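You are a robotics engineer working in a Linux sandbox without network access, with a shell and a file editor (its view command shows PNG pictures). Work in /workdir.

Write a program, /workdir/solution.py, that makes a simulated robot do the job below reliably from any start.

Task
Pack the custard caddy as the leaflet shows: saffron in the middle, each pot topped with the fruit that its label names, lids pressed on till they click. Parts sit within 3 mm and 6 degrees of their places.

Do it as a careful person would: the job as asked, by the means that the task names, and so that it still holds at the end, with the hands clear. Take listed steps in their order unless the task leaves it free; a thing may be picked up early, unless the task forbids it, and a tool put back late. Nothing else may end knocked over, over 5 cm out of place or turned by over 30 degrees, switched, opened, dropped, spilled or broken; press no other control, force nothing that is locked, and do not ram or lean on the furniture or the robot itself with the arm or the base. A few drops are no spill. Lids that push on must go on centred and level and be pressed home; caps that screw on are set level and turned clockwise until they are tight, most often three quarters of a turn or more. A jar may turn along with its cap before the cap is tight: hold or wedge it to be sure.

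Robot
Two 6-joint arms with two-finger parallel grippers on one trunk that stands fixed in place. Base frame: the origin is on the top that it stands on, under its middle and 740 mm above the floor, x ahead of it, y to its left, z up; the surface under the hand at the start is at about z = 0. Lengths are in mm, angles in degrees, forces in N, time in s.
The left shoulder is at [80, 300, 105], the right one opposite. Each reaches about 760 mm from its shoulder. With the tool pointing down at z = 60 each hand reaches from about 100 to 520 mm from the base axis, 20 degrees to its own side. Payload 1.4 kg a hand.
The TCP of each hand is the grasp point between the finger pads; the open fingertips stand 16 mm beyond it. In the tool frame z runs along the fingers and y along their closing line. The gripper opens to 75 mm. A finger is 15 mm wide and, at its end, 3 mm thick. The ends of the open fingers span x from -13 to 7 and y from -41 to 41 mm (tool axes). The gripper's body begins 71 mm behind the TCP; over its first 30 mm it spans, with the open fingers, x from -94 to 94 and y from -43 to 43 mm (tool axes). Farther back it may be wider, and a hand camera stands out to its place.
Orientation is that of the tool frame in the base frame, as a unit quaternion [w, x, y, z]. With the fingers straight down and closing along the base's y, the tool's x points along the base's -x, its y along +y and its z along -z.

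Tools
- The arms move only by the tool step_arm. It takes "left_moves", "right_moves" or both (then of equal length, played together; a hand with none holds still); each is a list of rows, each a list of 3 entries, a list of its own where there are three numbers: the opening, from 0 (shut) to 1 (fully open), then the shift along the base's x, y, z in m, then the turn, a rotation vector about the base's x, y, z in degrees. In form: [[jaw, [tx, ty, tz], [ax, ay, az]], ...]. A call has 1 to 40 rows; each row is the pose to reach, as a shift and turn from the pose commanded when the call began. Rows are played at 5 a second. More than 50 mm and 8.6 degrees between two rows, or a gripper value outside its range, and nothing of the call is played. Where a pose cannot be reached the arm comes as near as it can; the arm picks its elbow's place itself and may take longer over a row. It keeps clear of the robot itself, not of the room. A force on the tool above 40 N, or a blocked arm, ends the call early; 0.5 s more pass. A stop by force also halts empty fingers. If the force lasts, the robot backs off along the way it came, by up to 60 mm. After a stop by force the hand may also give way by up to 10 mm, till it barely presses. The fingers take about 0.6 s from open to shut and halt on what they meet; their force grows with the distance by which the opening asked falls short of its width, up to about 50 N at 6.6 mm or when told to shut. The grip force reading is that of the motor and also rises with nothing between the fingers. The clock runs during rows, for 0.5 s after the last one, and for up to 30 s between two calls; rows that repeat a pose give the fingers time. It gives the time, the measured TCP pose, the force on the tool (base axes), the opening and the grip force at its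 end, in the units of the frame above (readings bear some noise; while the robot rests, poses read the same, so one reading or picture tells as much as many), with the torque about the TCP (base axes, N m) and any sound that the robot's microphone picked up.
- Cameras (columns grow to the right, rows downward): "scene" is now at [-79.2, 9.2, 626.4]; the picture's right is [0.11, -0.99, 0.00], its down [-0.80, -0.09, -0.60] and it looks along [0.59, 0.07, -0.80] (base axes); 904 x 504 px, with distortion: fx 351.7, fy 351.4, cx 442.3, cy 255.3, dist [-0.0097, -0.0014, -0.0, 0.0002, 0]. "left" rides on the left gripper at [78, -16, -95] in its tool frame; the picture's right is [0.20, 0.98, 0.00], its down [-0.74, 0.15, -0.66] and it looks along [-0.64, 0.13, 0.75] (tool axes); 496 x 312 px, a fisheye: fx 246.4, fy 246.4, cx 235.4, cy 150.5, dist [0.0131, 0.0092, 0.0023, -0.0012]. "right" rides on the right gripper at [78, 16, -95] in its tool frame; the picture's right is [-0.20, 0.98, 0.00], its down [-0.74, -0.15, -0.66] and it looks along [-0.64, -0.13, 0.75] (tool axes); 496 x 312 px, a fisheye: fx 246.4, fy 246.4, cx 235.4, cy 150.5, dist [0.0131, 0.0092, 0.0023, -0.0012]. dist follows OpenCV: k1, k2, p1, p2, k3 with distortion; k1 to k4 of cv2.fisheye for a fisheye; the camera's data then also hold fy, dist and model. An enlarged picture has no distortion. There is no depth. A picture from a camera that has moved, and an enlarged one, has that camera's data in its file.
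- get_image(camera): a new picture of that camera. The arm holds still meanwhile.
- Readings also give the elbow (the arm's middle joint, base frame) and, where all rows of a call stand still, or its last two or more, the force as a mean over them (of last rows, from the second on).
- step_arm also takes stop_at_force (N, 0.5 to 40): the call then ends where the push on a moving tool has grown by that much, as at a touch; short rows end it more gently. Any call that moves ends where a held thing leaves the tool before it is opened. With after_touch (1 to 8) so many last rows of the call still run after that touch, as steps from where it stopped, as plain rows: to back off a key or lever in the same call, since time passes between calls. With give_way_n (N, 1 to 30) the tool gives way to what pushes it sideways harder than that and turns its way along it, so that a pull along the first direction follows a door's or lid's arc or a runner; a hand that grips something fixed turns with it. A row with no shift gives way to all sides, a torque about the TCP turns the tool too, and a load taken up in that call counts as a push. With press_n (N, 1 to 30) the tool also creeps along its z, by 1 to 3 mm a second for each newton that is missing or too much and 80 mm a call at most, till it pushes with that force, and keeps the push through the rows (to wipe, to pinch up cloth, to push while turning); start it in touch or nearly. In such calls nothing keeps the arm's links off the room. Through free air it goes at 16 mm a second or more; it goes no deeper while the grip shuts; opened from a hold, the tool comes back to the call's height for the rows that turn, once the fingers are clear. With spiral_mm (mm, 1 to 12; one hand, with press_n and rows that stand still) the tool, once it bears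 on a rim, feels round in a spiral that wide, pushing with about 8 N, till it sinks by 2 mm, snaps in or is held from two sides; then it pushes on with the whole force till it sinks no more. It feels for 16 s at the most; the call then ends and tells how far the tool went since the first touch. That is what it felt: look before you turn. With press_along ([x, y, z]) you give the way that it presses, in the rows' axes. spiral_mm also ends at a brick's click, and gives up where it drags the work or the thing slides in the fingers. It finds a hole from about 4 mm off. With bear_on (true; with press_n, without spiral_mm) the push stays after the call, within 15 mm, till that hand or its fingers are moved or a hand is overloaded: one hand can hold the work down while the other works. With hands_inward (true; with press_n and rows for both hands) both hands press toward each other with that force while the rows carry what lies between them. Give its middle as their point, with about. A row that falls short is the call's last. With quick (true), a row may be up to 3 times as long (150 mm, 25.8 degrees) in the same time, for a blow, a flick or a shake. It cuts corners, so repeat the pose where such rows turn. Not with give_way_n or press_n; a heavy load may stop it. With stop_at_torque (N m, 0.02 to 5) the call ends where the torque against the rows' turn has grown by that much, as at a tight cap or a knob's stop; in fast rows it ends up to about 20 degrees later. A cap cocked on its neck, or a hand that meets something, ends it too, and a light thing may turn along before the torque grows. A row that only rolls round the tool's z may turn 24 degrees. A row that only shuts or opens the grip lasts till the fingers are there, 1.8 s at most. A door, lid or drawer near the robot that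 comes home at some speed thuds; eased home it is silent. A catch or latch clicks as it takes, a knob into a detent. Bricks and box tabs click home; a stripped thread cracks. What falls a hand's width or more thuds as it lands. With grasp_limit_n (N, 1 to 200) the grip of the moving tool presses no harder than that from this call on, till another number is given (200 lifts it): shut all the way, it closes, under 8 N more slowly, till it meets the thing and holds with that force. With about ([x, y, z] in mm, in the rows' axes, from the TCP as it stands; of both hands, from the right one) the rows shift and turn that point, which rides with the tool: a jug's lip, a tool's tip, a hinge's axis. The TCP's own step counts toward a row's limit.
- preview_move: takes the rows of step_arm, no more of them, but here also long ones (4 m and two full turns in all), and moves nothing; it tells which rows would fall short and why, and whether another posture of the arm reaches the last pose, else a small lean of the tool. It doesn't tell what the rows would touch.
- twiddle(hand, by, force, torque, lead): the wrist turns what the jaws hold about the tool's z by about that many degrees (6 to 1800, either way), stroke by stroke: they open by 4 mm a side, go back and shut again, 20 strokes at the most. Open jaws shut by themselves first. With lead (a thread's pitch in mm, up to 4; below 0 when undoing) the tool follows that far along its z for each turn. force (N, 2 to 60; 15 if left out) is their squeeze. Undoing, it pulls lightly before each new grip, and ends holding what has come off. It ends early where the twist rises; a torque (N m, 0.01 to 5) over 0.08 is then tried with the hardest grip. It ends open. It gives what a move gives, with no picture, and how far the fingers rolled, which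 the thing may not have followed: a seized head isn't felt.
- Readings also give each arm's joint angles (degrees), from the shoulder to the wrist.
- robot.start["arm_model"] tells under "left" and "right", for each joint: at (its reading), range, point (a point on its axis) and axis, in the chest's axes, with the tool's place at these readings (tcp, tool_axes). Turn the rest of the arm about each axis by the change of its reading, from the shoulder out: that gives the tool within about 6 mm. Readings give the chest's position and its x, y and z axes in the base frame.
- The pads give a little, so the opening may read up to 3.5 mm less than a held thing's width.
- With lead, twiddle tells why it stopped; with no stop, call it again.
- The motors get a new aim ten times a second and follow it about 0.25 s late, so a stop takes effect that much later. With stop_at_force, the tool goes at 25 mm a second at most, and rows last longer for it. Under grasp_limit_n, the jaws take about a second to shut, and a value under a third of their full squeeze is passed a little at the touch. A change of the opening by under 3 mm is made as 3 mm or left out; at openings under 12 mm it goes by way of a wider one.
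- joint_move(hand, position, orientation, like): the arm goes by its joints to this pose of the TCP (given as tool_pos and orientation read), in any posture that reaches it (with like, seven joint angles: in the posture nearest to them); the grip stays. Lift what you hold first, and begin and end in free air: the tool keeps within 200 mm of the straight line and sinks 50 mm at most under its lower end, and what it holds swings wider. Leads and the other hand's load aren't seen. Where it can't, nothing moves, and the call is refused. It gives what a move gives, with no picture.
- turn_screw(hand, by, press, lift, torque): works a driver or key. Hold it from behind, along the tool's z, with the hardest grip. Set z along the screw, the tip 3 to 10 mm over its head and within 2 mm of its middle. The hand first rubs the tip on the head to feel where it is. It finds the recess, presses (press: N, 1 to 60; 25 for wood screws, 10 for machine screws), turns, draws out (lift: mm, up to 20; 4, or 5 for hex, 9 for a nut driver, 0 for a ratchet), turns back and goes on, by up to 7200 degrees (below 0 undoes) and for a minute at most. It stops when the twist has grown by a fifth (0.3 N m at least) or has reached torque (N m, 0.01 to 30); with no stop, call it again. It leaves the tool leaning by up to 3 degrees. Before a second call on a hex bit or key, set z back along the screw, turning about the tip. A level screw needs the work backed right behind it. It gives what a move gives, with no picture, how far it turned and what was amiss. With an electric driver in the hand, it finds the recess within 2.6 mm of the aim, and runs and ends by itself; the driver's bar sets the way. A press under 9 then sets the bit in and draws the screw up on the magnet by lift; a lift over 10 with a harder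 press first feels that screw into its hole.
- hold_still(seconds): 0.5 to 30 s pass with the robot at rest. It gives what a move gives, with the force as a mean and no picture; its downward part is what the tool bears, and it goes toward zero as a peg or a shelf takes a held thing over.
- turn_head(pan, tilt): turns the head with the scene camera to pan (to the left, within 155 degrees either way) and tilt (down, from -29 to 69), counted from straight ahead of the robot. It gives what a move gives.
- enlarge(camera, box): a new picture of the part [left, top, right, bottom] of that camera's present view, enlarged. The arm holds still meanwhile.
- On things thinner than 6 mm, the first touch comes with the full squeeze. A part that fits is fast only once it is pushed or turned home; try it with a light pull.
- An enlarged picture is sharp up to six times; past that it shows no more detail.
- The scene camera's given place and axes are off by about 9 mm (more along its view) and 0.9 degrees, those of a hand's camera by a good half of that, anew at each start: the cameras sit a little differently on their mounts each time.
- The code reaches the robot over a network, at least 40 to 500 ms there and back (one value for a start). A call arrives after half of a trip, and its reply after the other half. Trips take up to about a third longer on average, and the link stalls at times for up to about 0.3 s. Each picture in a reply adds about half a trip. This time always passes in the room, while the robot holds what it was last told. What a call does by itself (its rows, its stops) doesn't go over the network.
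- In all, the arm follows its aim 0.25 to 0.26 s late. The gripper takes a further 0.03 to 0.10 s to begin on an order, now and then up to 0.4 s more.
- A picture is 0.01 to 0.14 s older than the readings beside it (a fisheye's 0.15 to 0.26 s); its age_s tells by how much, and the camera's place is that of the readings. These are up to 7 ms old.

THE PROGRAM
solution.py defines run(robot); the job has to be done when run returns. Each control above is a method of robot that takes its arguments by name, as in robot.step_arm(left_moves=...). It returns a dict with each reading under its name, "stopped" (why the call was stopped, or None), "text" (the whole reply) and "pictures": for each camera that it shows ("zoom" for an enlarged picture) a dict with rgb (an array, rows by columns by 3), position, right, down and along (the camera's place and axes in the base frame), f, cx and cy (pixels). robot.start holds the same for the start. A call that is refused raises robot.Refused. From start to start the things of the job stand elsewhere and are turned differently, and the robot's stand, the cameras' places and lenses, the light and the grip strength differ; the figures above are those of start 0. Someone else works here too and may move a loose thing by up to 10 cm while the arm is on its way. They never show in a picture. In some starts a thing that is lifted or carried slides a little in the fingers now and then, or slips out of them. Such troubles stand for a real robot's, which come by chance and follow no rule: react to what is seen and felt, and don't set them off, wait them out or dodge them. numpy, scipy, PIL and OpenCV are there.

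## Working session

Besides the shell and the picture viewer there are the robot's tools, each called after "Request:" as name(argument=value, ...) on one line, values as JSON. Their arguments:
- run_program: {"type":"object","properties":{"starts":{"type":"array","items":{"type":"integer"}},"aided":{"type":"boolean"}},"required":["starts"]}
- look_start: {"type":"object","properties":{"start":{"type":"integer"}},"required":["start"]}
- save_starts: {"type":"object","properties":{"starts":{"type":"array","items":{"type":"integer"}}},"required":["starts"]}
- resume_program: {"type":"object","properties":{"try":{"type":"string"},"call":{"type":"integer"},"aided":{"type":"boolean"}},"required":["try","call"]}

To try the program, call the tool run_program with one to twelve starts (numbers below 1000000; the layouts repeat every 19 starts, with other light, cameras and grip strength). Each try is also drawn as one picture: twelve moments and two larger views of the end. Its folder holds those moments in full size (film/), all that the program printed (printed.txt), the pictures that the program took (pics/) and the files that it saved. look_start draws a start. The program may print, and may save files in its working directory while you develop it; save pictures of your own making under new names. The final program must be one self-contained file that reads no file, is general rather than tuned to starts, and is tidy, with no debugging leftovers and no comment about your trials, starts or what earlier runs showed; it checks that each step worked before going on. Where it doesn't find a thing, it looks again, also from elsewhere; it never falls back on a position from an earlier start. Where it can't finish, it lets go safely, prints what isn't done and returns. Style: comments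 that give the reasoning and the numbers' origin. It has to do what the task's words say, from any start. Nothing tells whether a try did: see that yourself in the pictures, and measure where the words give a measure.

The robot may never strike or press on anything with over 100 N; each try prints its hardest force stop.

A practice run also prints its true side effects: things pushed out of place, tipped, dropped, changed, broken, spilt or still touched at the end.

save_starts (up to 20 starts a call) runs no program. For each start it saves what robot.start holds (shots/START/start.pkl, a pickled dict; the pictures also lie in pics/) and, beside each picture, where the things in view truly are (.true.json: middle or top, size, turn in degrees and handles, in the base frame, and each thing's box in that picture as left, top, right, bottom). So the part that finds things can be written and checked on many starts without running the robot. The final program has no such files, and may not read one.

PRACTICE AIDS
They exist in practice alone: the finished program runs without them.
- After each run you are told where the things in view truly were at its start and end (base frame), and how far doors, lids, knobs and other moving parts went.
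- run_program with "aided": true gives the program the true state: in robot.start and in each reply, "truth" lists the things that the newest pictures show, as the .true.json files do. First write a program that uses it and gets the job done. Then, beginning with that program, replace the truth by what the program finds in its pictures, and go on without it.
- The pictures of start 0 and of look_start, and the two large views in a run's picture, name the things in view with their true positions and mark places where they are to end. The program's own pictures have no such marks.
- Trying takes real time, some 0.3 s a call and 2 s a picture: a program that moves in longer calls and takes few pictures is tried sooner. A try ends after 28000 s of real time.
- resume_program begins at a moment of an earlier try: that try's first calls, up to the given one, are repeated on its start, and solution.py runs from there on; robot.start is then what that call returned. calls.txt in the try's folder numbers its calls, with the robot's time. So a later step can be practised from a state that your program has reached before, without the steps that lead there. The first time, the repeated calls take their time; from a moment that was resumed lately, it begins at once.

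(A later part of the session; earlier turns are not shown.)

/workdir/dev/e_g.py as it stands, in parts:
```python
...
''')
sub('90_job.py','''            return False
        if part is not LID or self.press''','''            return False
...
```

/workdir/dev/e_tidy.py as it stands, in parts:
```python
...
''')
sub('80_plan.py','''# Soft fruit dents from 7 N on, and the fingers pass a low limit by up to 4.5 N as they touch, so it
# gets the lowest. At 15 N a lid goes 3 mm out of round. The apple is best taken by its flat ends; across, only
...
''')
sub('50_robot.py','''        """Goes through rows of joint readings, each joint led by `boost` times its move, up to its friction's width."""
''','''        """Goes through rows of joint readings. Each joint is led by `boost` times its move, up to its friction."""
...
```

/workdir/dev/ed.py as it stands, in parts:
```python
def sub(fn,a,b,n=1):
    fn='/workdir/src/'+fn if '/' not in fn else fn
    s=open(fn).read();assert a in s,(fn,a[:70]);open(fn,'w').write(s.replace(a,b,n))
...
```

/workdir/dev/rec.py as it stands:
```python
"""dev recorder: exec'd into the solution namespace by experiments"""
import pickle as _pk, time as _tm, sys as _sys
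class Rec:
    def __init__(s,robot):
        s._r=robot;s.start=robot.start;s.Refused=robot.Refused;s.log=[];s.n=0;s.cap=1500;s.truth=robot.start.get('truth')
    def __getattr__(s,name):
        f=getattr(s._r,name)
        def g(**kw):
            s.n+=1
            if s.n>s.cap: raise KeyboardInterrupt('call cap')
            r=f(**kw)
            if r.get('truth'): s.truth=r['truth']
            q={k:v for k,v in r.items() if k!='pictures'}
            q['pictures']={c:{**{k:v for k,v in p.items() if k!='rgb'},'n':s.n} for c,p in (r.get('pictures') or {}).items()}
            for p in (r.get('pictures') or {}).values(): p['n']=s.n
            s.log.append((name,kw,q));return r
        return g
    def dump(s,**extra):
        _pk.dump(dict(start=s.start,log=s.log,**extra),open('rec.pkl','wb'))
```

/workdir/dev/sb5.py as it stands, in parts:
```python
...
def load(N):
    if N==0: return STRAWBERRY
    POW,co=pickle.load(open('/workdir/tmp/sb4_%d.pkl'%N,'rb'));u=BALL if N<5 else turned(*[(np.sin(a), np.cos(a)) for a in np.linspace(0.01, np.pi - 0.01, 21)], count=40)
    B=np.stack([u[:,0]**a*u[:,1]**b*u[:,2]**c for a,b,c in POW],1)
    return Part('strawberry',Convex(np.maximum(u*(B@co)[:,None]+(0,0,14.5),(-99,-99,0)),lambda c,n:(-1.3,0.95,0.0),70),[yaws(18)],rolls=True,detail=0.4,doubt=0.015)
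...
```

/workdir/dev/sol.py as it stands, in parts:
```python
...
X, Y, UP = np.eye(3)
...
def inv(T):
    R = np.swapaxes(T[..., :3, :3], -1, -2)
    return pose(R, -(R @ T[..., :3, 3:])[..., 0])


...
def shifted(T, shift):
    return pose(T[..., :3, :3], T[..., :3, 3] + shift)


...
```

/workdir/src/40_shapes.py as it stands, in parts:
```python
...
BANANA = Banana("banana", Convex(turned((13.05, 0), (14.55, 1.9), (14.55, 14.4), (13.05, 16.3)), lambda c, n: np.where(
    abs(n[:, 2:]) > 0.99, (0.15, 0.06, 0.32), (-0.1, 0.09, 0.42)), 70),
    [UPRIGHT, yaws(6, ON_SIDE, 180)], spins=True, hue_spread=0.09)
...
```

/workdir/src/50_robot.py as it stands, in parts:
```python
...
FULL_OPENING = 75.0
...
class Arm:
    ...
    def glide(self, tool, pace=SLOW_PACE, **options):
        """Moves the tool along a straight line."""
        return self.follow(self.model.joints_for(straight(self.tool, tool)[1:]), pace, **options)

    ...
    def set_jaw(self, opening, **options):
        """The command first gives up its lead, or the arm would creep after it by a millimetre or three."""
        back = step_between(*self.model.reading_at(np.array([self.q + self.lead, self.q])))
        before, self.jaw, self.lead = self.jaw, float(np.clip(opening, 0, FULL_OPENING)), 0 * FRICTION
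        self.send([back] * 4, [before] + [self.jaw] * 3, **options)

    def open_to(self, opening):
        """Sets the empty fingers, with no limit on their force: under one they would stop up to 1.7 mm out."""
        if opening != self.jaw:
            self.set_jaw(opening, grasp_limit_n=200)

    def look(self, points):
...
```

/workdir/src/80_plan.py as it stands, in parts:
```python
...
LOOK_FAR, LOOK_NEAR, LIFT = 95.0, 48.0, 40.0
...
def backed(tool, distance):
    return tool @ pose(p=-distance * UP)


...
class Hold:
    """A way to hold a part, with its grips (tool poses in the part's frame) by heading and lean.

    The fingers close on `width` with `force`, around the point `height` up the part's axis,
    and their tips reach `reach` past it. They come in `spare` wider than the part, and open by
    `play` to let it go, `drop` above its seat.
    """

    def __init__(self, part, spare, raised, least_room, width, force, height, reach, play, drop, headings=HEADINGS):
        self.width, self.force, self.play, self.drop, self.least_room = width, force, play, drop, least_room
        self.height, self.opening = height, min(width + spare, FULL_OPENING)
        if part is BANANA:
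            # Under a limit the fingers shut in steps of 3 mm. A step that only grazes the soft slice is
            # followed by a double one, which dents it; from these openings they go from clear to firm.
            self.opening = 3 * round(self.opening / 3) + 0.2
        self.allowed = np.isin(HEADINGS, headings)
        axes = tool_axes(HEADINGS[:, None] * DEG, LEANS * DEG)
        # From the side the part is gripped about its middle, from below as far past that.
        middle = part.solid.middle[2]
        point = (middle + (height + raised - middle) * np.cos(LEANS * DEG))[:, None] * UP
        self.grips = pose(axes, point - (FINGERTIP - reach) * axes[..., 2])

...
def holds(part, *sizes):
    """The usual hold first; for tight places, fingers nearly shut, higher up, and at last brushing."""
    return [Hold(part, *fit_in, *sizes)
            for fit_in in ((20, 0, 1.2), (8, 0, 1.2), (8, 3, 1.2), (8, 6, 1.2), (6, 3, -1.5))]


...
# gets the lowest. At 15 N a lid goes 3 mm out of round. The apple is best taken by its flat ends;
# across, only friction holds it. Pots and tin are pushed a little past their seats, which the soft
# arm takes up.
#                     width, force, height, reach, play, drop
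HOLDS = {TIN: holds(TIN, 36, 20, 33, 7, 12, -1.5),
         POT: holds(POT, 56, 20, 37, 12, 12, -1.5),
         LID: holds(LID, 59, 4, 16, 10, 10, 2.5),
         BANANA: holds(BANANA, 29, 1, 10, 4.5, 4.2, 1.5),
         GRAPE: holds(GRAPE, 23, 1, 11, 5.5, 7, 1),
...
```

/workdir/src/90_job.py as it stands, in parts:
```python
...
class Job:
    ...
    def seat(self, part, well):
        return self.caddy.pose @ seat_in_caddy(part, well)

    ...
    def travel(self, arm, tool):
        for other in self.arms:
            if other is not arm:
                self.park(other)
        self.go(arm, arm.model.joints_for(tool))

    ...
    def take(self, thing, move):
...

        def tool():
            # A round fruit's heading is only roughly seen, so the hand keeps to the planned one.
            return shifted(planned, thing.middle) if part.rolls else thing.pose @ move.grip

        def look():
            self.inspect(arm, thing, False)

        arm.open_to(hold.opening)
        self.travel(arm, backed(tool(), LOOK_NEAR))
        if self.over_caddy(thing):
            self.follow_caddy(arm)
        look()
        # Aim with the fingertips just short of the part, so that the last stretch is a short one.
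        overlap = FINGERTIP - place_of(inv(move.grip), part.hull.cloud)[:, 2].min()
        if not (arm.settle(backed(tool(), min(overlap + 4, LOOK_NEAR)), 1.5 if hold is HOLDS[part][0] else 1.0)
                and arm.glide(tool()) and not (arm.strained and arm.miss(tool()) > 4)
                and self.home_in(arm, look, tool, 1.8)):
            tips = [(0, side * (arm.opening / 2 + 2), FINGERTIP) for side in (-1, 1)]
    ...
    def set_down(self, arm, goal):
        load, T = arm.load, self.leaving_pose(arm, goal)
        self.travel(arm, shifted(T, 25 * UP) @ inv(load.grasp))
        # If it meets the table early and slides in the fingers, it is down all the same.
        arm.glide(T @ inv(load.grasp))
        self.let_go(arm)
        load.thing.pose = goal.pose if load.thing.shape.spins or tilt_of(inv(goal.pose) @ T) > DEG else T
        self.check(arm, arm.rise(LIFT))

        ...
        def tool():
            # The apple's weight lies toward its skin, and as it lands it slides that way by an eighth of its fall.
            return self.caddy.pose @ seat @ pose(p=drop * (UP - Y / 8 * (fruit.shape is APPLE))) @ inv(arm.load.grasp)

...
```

```bash
cd /workdir; cp -r src tmp/src_bak15; cd dev; cat ed.py; cat > e_banana.py <<'EOF'
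from ed import *
sub('80_plan.py', '''            # Under a limit the fingers shut in steps of 3 mm. A step that only grazes the soft slice is
            # followed by a double one, which dents it; from these openings they go from clear to firm.
            self.opening = 3 * round(self.opening / 3) + 0.2
''', '''            # Under a limit the fingers shut in steps of 3 mm. A step that only grazes the soft slice is
            # followed by a double one, which dents it; from these openings they go from clear to firm.
            self.opening, self.exact = 3 * round(self.opening / 3) - 0.1, 0.25
''')
sub('80_plan.py', '''        self.height, self.opening = height, min(width + spare, FULL_OPENING)
''', '''        self.height, self.opening, self.exact = height, min(width + spare, FULL_OPENING), np.inf
''')
sub('80_plan.py', '''    and their tips reach `reach` past it. They come in `spare` wider than the part, and open by
    `play` to let it go, `drop` above its seat.
''', '''    and their tips reach `reach` past it. They come in `spare` wider than the part, to within
    `exact`, and open by `play` to let it go, `drop` above its seat.
''')
sub('80_plan.py', '''BANANA: holds(BANANA, 29, 1, 10, 4.5, 4.2, 1.5),''', '''BANANA: holds(BANANA, 29, 1, 10, 4.5, 3.9, 3.5),''')
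sub('80_plan.py', '''# across, only friction holds it. Pots and tin are pushed a little past their seats, which the soft
# arm takes up.
''', '''# across, only friction holds it. Pots and tin are pushed a little past their seats, which the soft
# arm takes up. The banana slice is let go in the air: when it rubs on something, so light a grip
# reads as lost and the fingers bite again.
''')
sub('50_robot.py', '''    def open_to(self, opening):
        """Sets the empty fingers, with no limit on their force: under one they would stop up to 1.7 mm out."""
        if opening != self.jaw:
            self.set_jaw(opening, grasp_limit_n=200)
''', '''    def open_to(self, opening, within=np.inf):
        """Sets the empty fingers, with no limit on their force: under one they would stop up to 1.7 mm out.

        Even so they stop up to 0.5 mm out by chance. Small changes aren't made, so a new try starts 4 mm wider.
        """
        if opening != self.jaw:
            self.set_jaw(opening, grasp_limit_n=200)
        for _ in range(6):
            if abs(self.opening - opening) > within:
                self.set_jaw(opening + 4, grasp_limit_n=200)
                self.set_jaw(opening, grasp_limit_n=200)
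''')
sub('90_job.py', '''        arm.open_to(hold.opening)
        self.travel(arm, backed(tool(), LOOK_NEAR))
''', '''        self.travel(arm, backed(tool(), LOOK_NEAR))
''') if False else None
sub('90_job.py', '''        arm.open_to(hold.opening)
        self.travel(arm, backed(tool(), LOOK_NEAR))
''', '''        arm.open_to(hold.opening, hold.exact)
        self.travel(arm, backed(tool(), LOOK_NEAR))
''')
sub('90_job.py', '''        # If it meets the table early and slides in the fingers, it is down all the same.
        arm.glide(T @ inv(load.grasp))
''', '''        # If it meets the table early and slides in the fingers, it is down all the same.
        flat_slice = load.thing.shape is BANANA and abs(T[2, 2]) > 0.8
        arm.glide(shifted(T, 2.5 * UP * flat_slice) @ inv(load.grasp))
''')
EOF
python3 e_banana.py; cd ..; awk 'length > 120' src/*.py; diff -r tmp/src_bak15 src
```

```text
def sub(fn,a,b,n=1):
    fn='/workdir/src/'+fn if '/' not in fn else fn
    s=open(fn).read();assert a in s,(fn,a[:70]);open(fn,'w').write(s.replace(a,b,n))
def between(fn,a,b,new):
    """replace from the start of a up to (not including) b"""
    fn='/workdir/src/'+fn if '/' not in fn else fn
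    s=open(fn).read();i=s.index(a);j=s.index(b,i+1) if b else len(s);open(fn,'w').write(s[:i]+new+s[j:])
diff -r tmp/src_bak15/50_robot.py src/50_robot.py
200,201c200,204
<     def open_to(self, opening):
<         """Sets the empty fingers, with no limit on their force: under one they would stop up to 1.7 mm out."""
---
>     def open_to(self, opening, within=np.inf):
>         """Sets the empty fingers, with no limit on their force: under one they would stop up to 1.7 mm out.
> 
>         Even so they stop up to 0.5 mm out by chance. Small changes aren't made, so a new try starts 4 mm wider.
>         """
203a207,210
>         for _ in range(6):
>             if abs(self.opening - opening) > within:
>                 self.set_jaw(opening + 4, grasp_limit_n=200)
>                 self.set_jaw(opening, grasp_limit_n=200)
diff -r tmp/src_bak15/80_plan.py src/80_plan.py
55,56c55,56
<     and their tips reach `reach` past it. They come in `spare` wider than the part, and open by
<     `play` to let it go, `drop` above its seat.
---
>     and their tips reach `reach` past it. They come in `spare` wider than the part, to within
>     `exact`, and open by `play` to let it go, `drop` above its seat.
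61c61
<         self.height, self.opening = height, min(width + spare, FULL_OPENING)
---
>         self.height, self.opening, self.exact = height, min(width + spare, FULL_OPENING), np.inf
65c65
<             self.opening = 3 * round(self.opening / 3) + 0.2
---
>             self.opening, self.exact = 3 * round(self.opening / 3) - 0.1, 0.25
98c98,99
< # arm takes up.
---
> # arm takes up. The banana slice is let go in the air: when it rubs on something, so light a grip
> # reads as lost and the fingers bite again.
103c104
<          BANANA: holds(BANANA, 29, 1, 10, 4.5, 4.2, 1.5),
---
>          BANANA: holds(BANANA, 29, 1, 10, 4.5, 3.9, 3.5),
diff -r tmp/src_bak15/90_job.py src/90_job.py
373c373
<         arm.open_to(hold.opening)
---
>         arm.open_to(hold.opening, hold.exact)
436c436,437
<         arm.glide(T @ inv(load.grasp))
---
>         flat_slice = load.thing.shape is BANANA and abs(T[2, 2]) > 0.8
>         arm.glide(shifted(T, 2.5 * UP * flat_slice) @ inv(load.grasp))
```

```bash
cd /workdir/dev; cat bh1.py; cat bh4.py; cat ../build.sh ../build_final.sh; cat trace.py
```

```text
from d import *
import re
for n in (61,62,67,68,69,70):
  for d in sorted(glob.glob('/workdir/runs/%03d_start*'%n)):
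    r=pickle.load(open(d+'/rec.pkl','rb'));log=r['log'];cur=None;out=[]
    plans=[(int(l.split()[0]),l.split()[2]) for l in open(d+'/trace.txt') if l.split()[1:2]==['plan']]
    for i,(name,kw,rep) in enumerate(l[:3] for l in log):
        if name!='step_arm': continue
        side='left' if 'left_moves' in kw else 'right';jaw=kw[side+'_moves'][-1][0]*75
        part=([p for k,p in plans if k<=i]+[''])[-2 if any(k<=i for k,p in plans) else -1]
        w,f=rep[side+'_gripper_width'],rep[side+'_finger_force']
        if jaw==0 and part==sys.argv[1]:
            if cur is None: cur=[i+1,prev[side],[],[]]
            cur[2].append(w);cur[3].append(f)
        elif cur: out.append(cur);cur=None
        prev=globals().setdefault('prev',{});prev[side]=w
    for k,w0,W,F in out:
        print(n,d.split('start')[1],k,'from %.1f'%w0,'w %.1f..%.1f'%(W[0],min(W)),'f0 %.1f med %.1f min %.1f max %.1f'%(F[0],np.median(F),min(F),max(F)),'n',len(W))
from ap1 import *
import re
out=[]
for n in (61,62,67,68,69,70):
  for d in sorted(glob.glob('/workdir/runs/%03d_start*'%n)):
    log=pickle.load(open(d+'/rec.pkl','rb'))['log'];L=[l for l in open(d+'/trace.txt')];part=None
    for i,l in enumerate(L):
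        w=l.split()
        if w[1:2]==['plan']: part=w[2]
        if w[1:2]==['down'] and part==sys.argv[1]:
            k=int(w[0]);drop=float(re.search(r' w [\d.]+ ([\d.]+)',l).group(1))
            def tr(j):
                t=[x for x in log[j][2].get('truth') or [] if x['name']==NM[part]];return t[0] if t else None
            j0=k-1
            while j0>0 and log[j0][0]!='step_arm': j0-=1
            zs=[tr(j)['centre'][2] for j in range(k-8,k) if tr(j)];a=tr(k-1);b=tr(k+1)
            pl=[x for x in L[i:i+6] if ' placed ' in x]
            if a and b: out.append((drop,min(zs),a['centre'][2],b['centre'][2],norm(np.array(a['centre'][:2])-b['centre'][:2]),a['tilt']))
A=np.array(out)
for dr in np.unique(A[:,0]):
    B=A[A[:,0]==dr];print(dr,len(B),'min z',np.sort(B[:,1]).astype(int).tolist(),'shift on release %.2f'%np.sqrt(np.mean(B[:,4]**2)))
#!/bin/bash
# ./build.sh [extra files]: solution.py = src/*.py + extras ; also dev/sol.py (no extras) for offline use
cd /workdir; cat src/*.py > dev/sol.py; cat dev/sol.py dev/rec.py "$@" > solution.py; python3 -m py_compile solution.py
#!/bin/bash
# solution.py = src/*.py without the log lines
cd /workdir; cat src/*.py > dev/sol.py
python3 - <<'PY'
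import re
s=open('/workdir/dev/sol.py').read()
s=s.replace('def log(*a):\n    pass\n\n\n','')
s=re.sub(r'(?m)^ *log\(.*\n','',s)
open('/workdir/solution.py','w').write(s)
print(len(s.splitlines()),'lines; longest',max(map(len,s.splitlines())))
PY
python3 -m py_compile solution.py

import traceback as _tb
np.set_printoptions(suppress=True,linewidth=200,precision=1)
_L=[];_F=open('trace.txt','w');_S={}
_NM={'pot':'custard pot','lid':'dome lid','tin':'saffron tin','banana':'banana slice','grape':'seedless grape','strawberry':'ripe strawberry','apple':'apple piece','lemon':'lemon wedge'}
def _st(A,B):
    s=step_between(A,B);return '%s %s'%(s[:3].round(1),(s[3:]/DEG).round(1))
def _snap(tag,v,shape,T):
    im=np.clip(v.rgb[...,::-1]*min(2.5,130/max(v.rgb.mean(),1)),0,255).astype(np.uint8).copy()
    rows=shape.edges(place_of(inv(T),v.eye));W=place_of(T,rows[:,:3]);P=v.project(W)
    for p,o in zip(P,v.shows(W)):
        if abs(p).max()<5000: cv2.circle(im,(int(p[0]*8),int(p[1]*8)),10,(0,255,0) if o else (255,0,0),-1,cv2.LINE_AA,3)
    cv2.imwrite('dbg_%04d_%s.jpg'%(_S['R'].n,tag),im)
def _pack(v): return dict(n=v.n,camera=v.camera,f=v.f,centre=v.centre,hidden=np.packbits(v.hidden),white=v.white,screens=[(x.shape.name,x.pose) for x in v.screens])
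def _truths(shape):
    R=_S['R'];j=_S['job'];tr=R.truth or [];c=[x for x in tr if x['name']=='custard caddy'] or _S.get('c');_S['c']=c
    if not c: return []
    M=j.caddy.pose@inv(standing(*c[0]['centre'][:2],0,c[0]['yaw']*DEG)@pose(p=(0,2.5,0)))
    L=[(place_of(M,x['centre']),x['tilt']) for x in tr if x['name']==_NM[shape.name]]
    return [(p,t) for p,t in L if min([norm(y.middle-p) for y in j.packed.values() if y.shape is shape]+[99])>9]
def _true(shape,T):
    m=place_of(T,shape.solid.middle);L=_truths(shape)
    if not L: return ' TRUE none'
    p,t=min(L,key=lambda x:norm(x[0]-m));return ' TRUE off %s t%d'%((m-p).round(),t)
def _scene(th):
    j=_S['job'];return dict(supports=[(x.shape.name,x.pose) for x in j.boards+[j.caddy]+list(j.packed.values())],truths=_truths(th.shape))
_vi=View.__init__
def _vi2(self,picture,camera): _vi(self,picture,camera);self.n=picture.get('n')
View.__init__=_vi2
_wb=way_between
def way_between(*a):
    _S['way']=None;p=_wb(*a);m,q0,q1,pts,things=a
    if p is not None:
        tl=m.tool_at(p);mg=np.vstack([clearances(tl,pts,things),own_room(m,tl,pts)+12]);nm=['table']+[t.shape.name for t in things]+['own']
        bad=['%s %.1f (ends %.1f %.1f)'%(n,x.min(),x[0],x[-1]) for n,x in zip(nm,mg) if x.min()<5]
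        if bad: print(_S['R'].n,'way',*bad,file=_F,flush=True)
    return p
def log(tag,*a):
    R=_S['R'];t=''
    if tag=='plan' or tag=='TROUBLE': _save()
    if tag in('caddy','inspect','in hand','placed'):
        v,shape,f,T=a[:4];m=pose(p=shape.solid.middle)
        t='%s sc %.2f sh %.2f d %s tilt %.0f'%(shape.name,f.score,f.shown,_st(T@m,f.pose@m),tilt_of(f.pose)/DEG);_snap(tag.replace(' ','')+'_'+shape.name,v,a[4] if len(a)>4 else shape,f.pose)
        if tag in('in hand','placed'): t+=' '+_S['slid']
        _L.append((tag,R.n,shape.name,dict(camera=v.camera,f=v.f,centre=v.centre,hidden=np.packbits(v.hidden),guess=T,pose=f.pose,score=f.score)))
        if tag=='placed' and R.truth:
            c=[x for x in R.truth if x['name']=='custard caddy'];k=[x for x in R.truth if x['name']==_NM[shape.name]]
            if k:
                x=min(k,key=lambda x:norm(np.array(x['centre'])-(f.pose@m)[:3,3]));t+=' TRUE tilt %s z %s'%(x['tilt'],x['foot_top_z'])
                if c: t+=' local %s'%place_of(inv(standing(*c[0]['centre'][:2],0,c[0]['yaw']*DEG)@pose(p=(0,2.5,0))),x['centre'])+' yaw %.0f'%((x['yaw']-c[0]['yaw']+180)%360-180)+' seen %s yaw %.0f'%(place_of(inv(_S['job'].caddy.pose),(f.pose@m)[:3,3]),yaw_of(inv(_S['job'].caddy.pose)@f.pose)/DEG)
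    elif tag=='survey': _S['known']=list(a[0].loose);t=' '.join('%s%s'%(x.shape.name[:3],x.middle.round().astype(int).tolist()) for x in [a[0].caddy]+a[0].loose).replace(', ',',')
    elif tag=='search':
        v=a[1];t=' '.join('%s%s'%(x.shape.name[:3],x.middle.round().astype(int).tolist()) for x in a[0].loose if x not in _S.get('known',[])).replace(', ',',')
    elif tag=='fallen':
        v,th,f,place=a;t='%s %s t%.0f %.2f %.2f %.2f'%(th.shape.name,th.middle.round(),tilt_of(f.pose)/DEG,f.score,f.shown,likeness(v,th.shape,f.pose))+_true(th.shape,f.pose)
        _L.append((tag,R.n,th.shape.name,dict(views=[_pack(v)],pose=f.pose,place=place,**_scene(th))))
    elif tag=='pinpoint':
        vs,th,val,T=a;t='%s %s t%.0f -> t%.0f value %.2f'%(th.shape.name,th.middle.round(),tilt_of(th.pose)/DEG,tilt_of(T)/DEG,val)+_true(th.shape,T);_snap('pin_'+th.shape.name,vs[1],th.shape,T)
        _L.append((tag,R.n,th.shape.name,dict(views=[_pack(v) for v in vs],guess=th.pose,pose=T,value=val,**_scene(th))))
    elif tag=='calibrated': t='%s fingers %.2f resid %s'%(a[0].side,a[1].score,np.array([norm(step_between(c,a[0].model.tool_at(q)@a[0].model.mount)[:3]) for q,c in a[2]]).round(1))
    elif tag=='opened':
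        if a[0]>-1.2: return
        t='%.1f'%a[0]
    elif tag=='slid':
        _S['slid']='(%.2f %.2f)'%a;return
    elif tag=='way':
        _S['way']=a;return
    elif tag=='plan': t='%s %s cost %.1f %s final %s lean %.0f at %s'%(a[0].name,a[1],a[2].cost,a[2].arm.side,(a[2].goal.final,a[2].goal.any_spin,HOLDS[a[0]].index(a[2].hold)),180-tilt_of(a[2].grip)/DEG,a[3].middle.round())
    elif tag in('before grip','above','down'):
        r=a[0].reply;t='%s F %s w %.1f %s %s'%(_st(a[1],a[0].tool),r[a[0].side+'_force'],a[0].opening,a[2] if tag!='before grip' else '',r['stopped'] or '')
        t+=' '+' '.join(l for l in r['text'].splitlines() if 'sound' in l.lower() or 'click' in l.lower() or 'hear' in l.lower() or 'reach' in l.lower())
    elif tag=='slip': t='%s at %s: %s'%(a[1].thing.shape.name,a[1].thing.middle.round(),a[0].reply['stopped'])
    elif tag=='gripped': t='w %.1f f %.1f'%(a[0].opening,a[0].reply[a[0].side+'_finger_force'])
    else: t=' '.join(str(x) for x in a)
    print(R.n,tag,t,file=_F,flush=True)
_SH={x.name:x for x in (POT,LID,TIN,BANANA,GRAPE,STRAWBERRY,APPLE,LEMON,Board,Leaflet,Post,Plate,Caddy)}
def _save():
    j=_S['job'];f=lambda L:[(t.shape.name,t.pose) for t in L]
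    if j.caddy is not None: _pk.dump(dict(start=_S['R'].start,caddy=j.caddy.pose,fixed=f(j.fixed),loose=f(j.loose),packed=[(p.name,w,t.pose) for (p,w),t in j.packed.items()],head=j.head.camera,arms=[(a.model.errors,a.lead,a.jaw,a.calibrated) for a in j.arms]),open('state_%04d.pkl'%_S['R'].n,'wb'))
def _load(R,fn,n):
    d=_pk.load(open(fn,'rb'));now=R.start;R.start=d['start'];j=Job(R);f=lambda L:[Thing(_SH[n],T) for n,T in L];R.n=n
    j.caddy=Thing(Caddy,d['caddy']);j.fixed=f(d['fixed']);j.loose=f(d['loose']);j.packed={(_SH[p],w):Thing(_SH[p],T) for p,w,T in d['packed']}
    j.head=Head.__new__(Head);j.head.lens=Lens(R,'scene');j.head.camera=d['head'];j.head.calibrated=True
    r=R.hold_still(seconds=0.5)
    for a,(e,lead,jaw,c) in zip(j.arms,d['arms']):
        a.model=ArmModel(a.side,a.model.given_mount,e);a.lead,a.jaw,a.calibrated=lead,jaw,c;a.note(r)
    return j
_RESUME=None
def _experiment(job):
    try: job.pack_all();job.clear_hands()
    except Trouble as t: log('TROUBLE',t);job.work()
def run(robot):
    R=_S['R']=Rec(robot);t0=_tm.time();c0=_tm.process_time();job=_S['job']=_load(R,*_RESUME) if _RESUME else Job(R)
    try: _experiment(job) if _RESUME else (job.work(),job.report())
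    except (Exception,KeyboardInterrupt): print(_tb.format_exc()[-300:]);print(_tb.format_exc(),file=_F)
    finally:
        R.dump(L=_L,models={a.side:(a.model.given_mount,a.model.errors) for a in job.arms});print('calls',R.n,'real %.0f cpu %.0f'%(_tm.time()-t0,_tm.process_time()-c0));_F.flush()
```

```bash
cd /workdir; ./build.sh dev/trace.py
```

```text
(no output)
```

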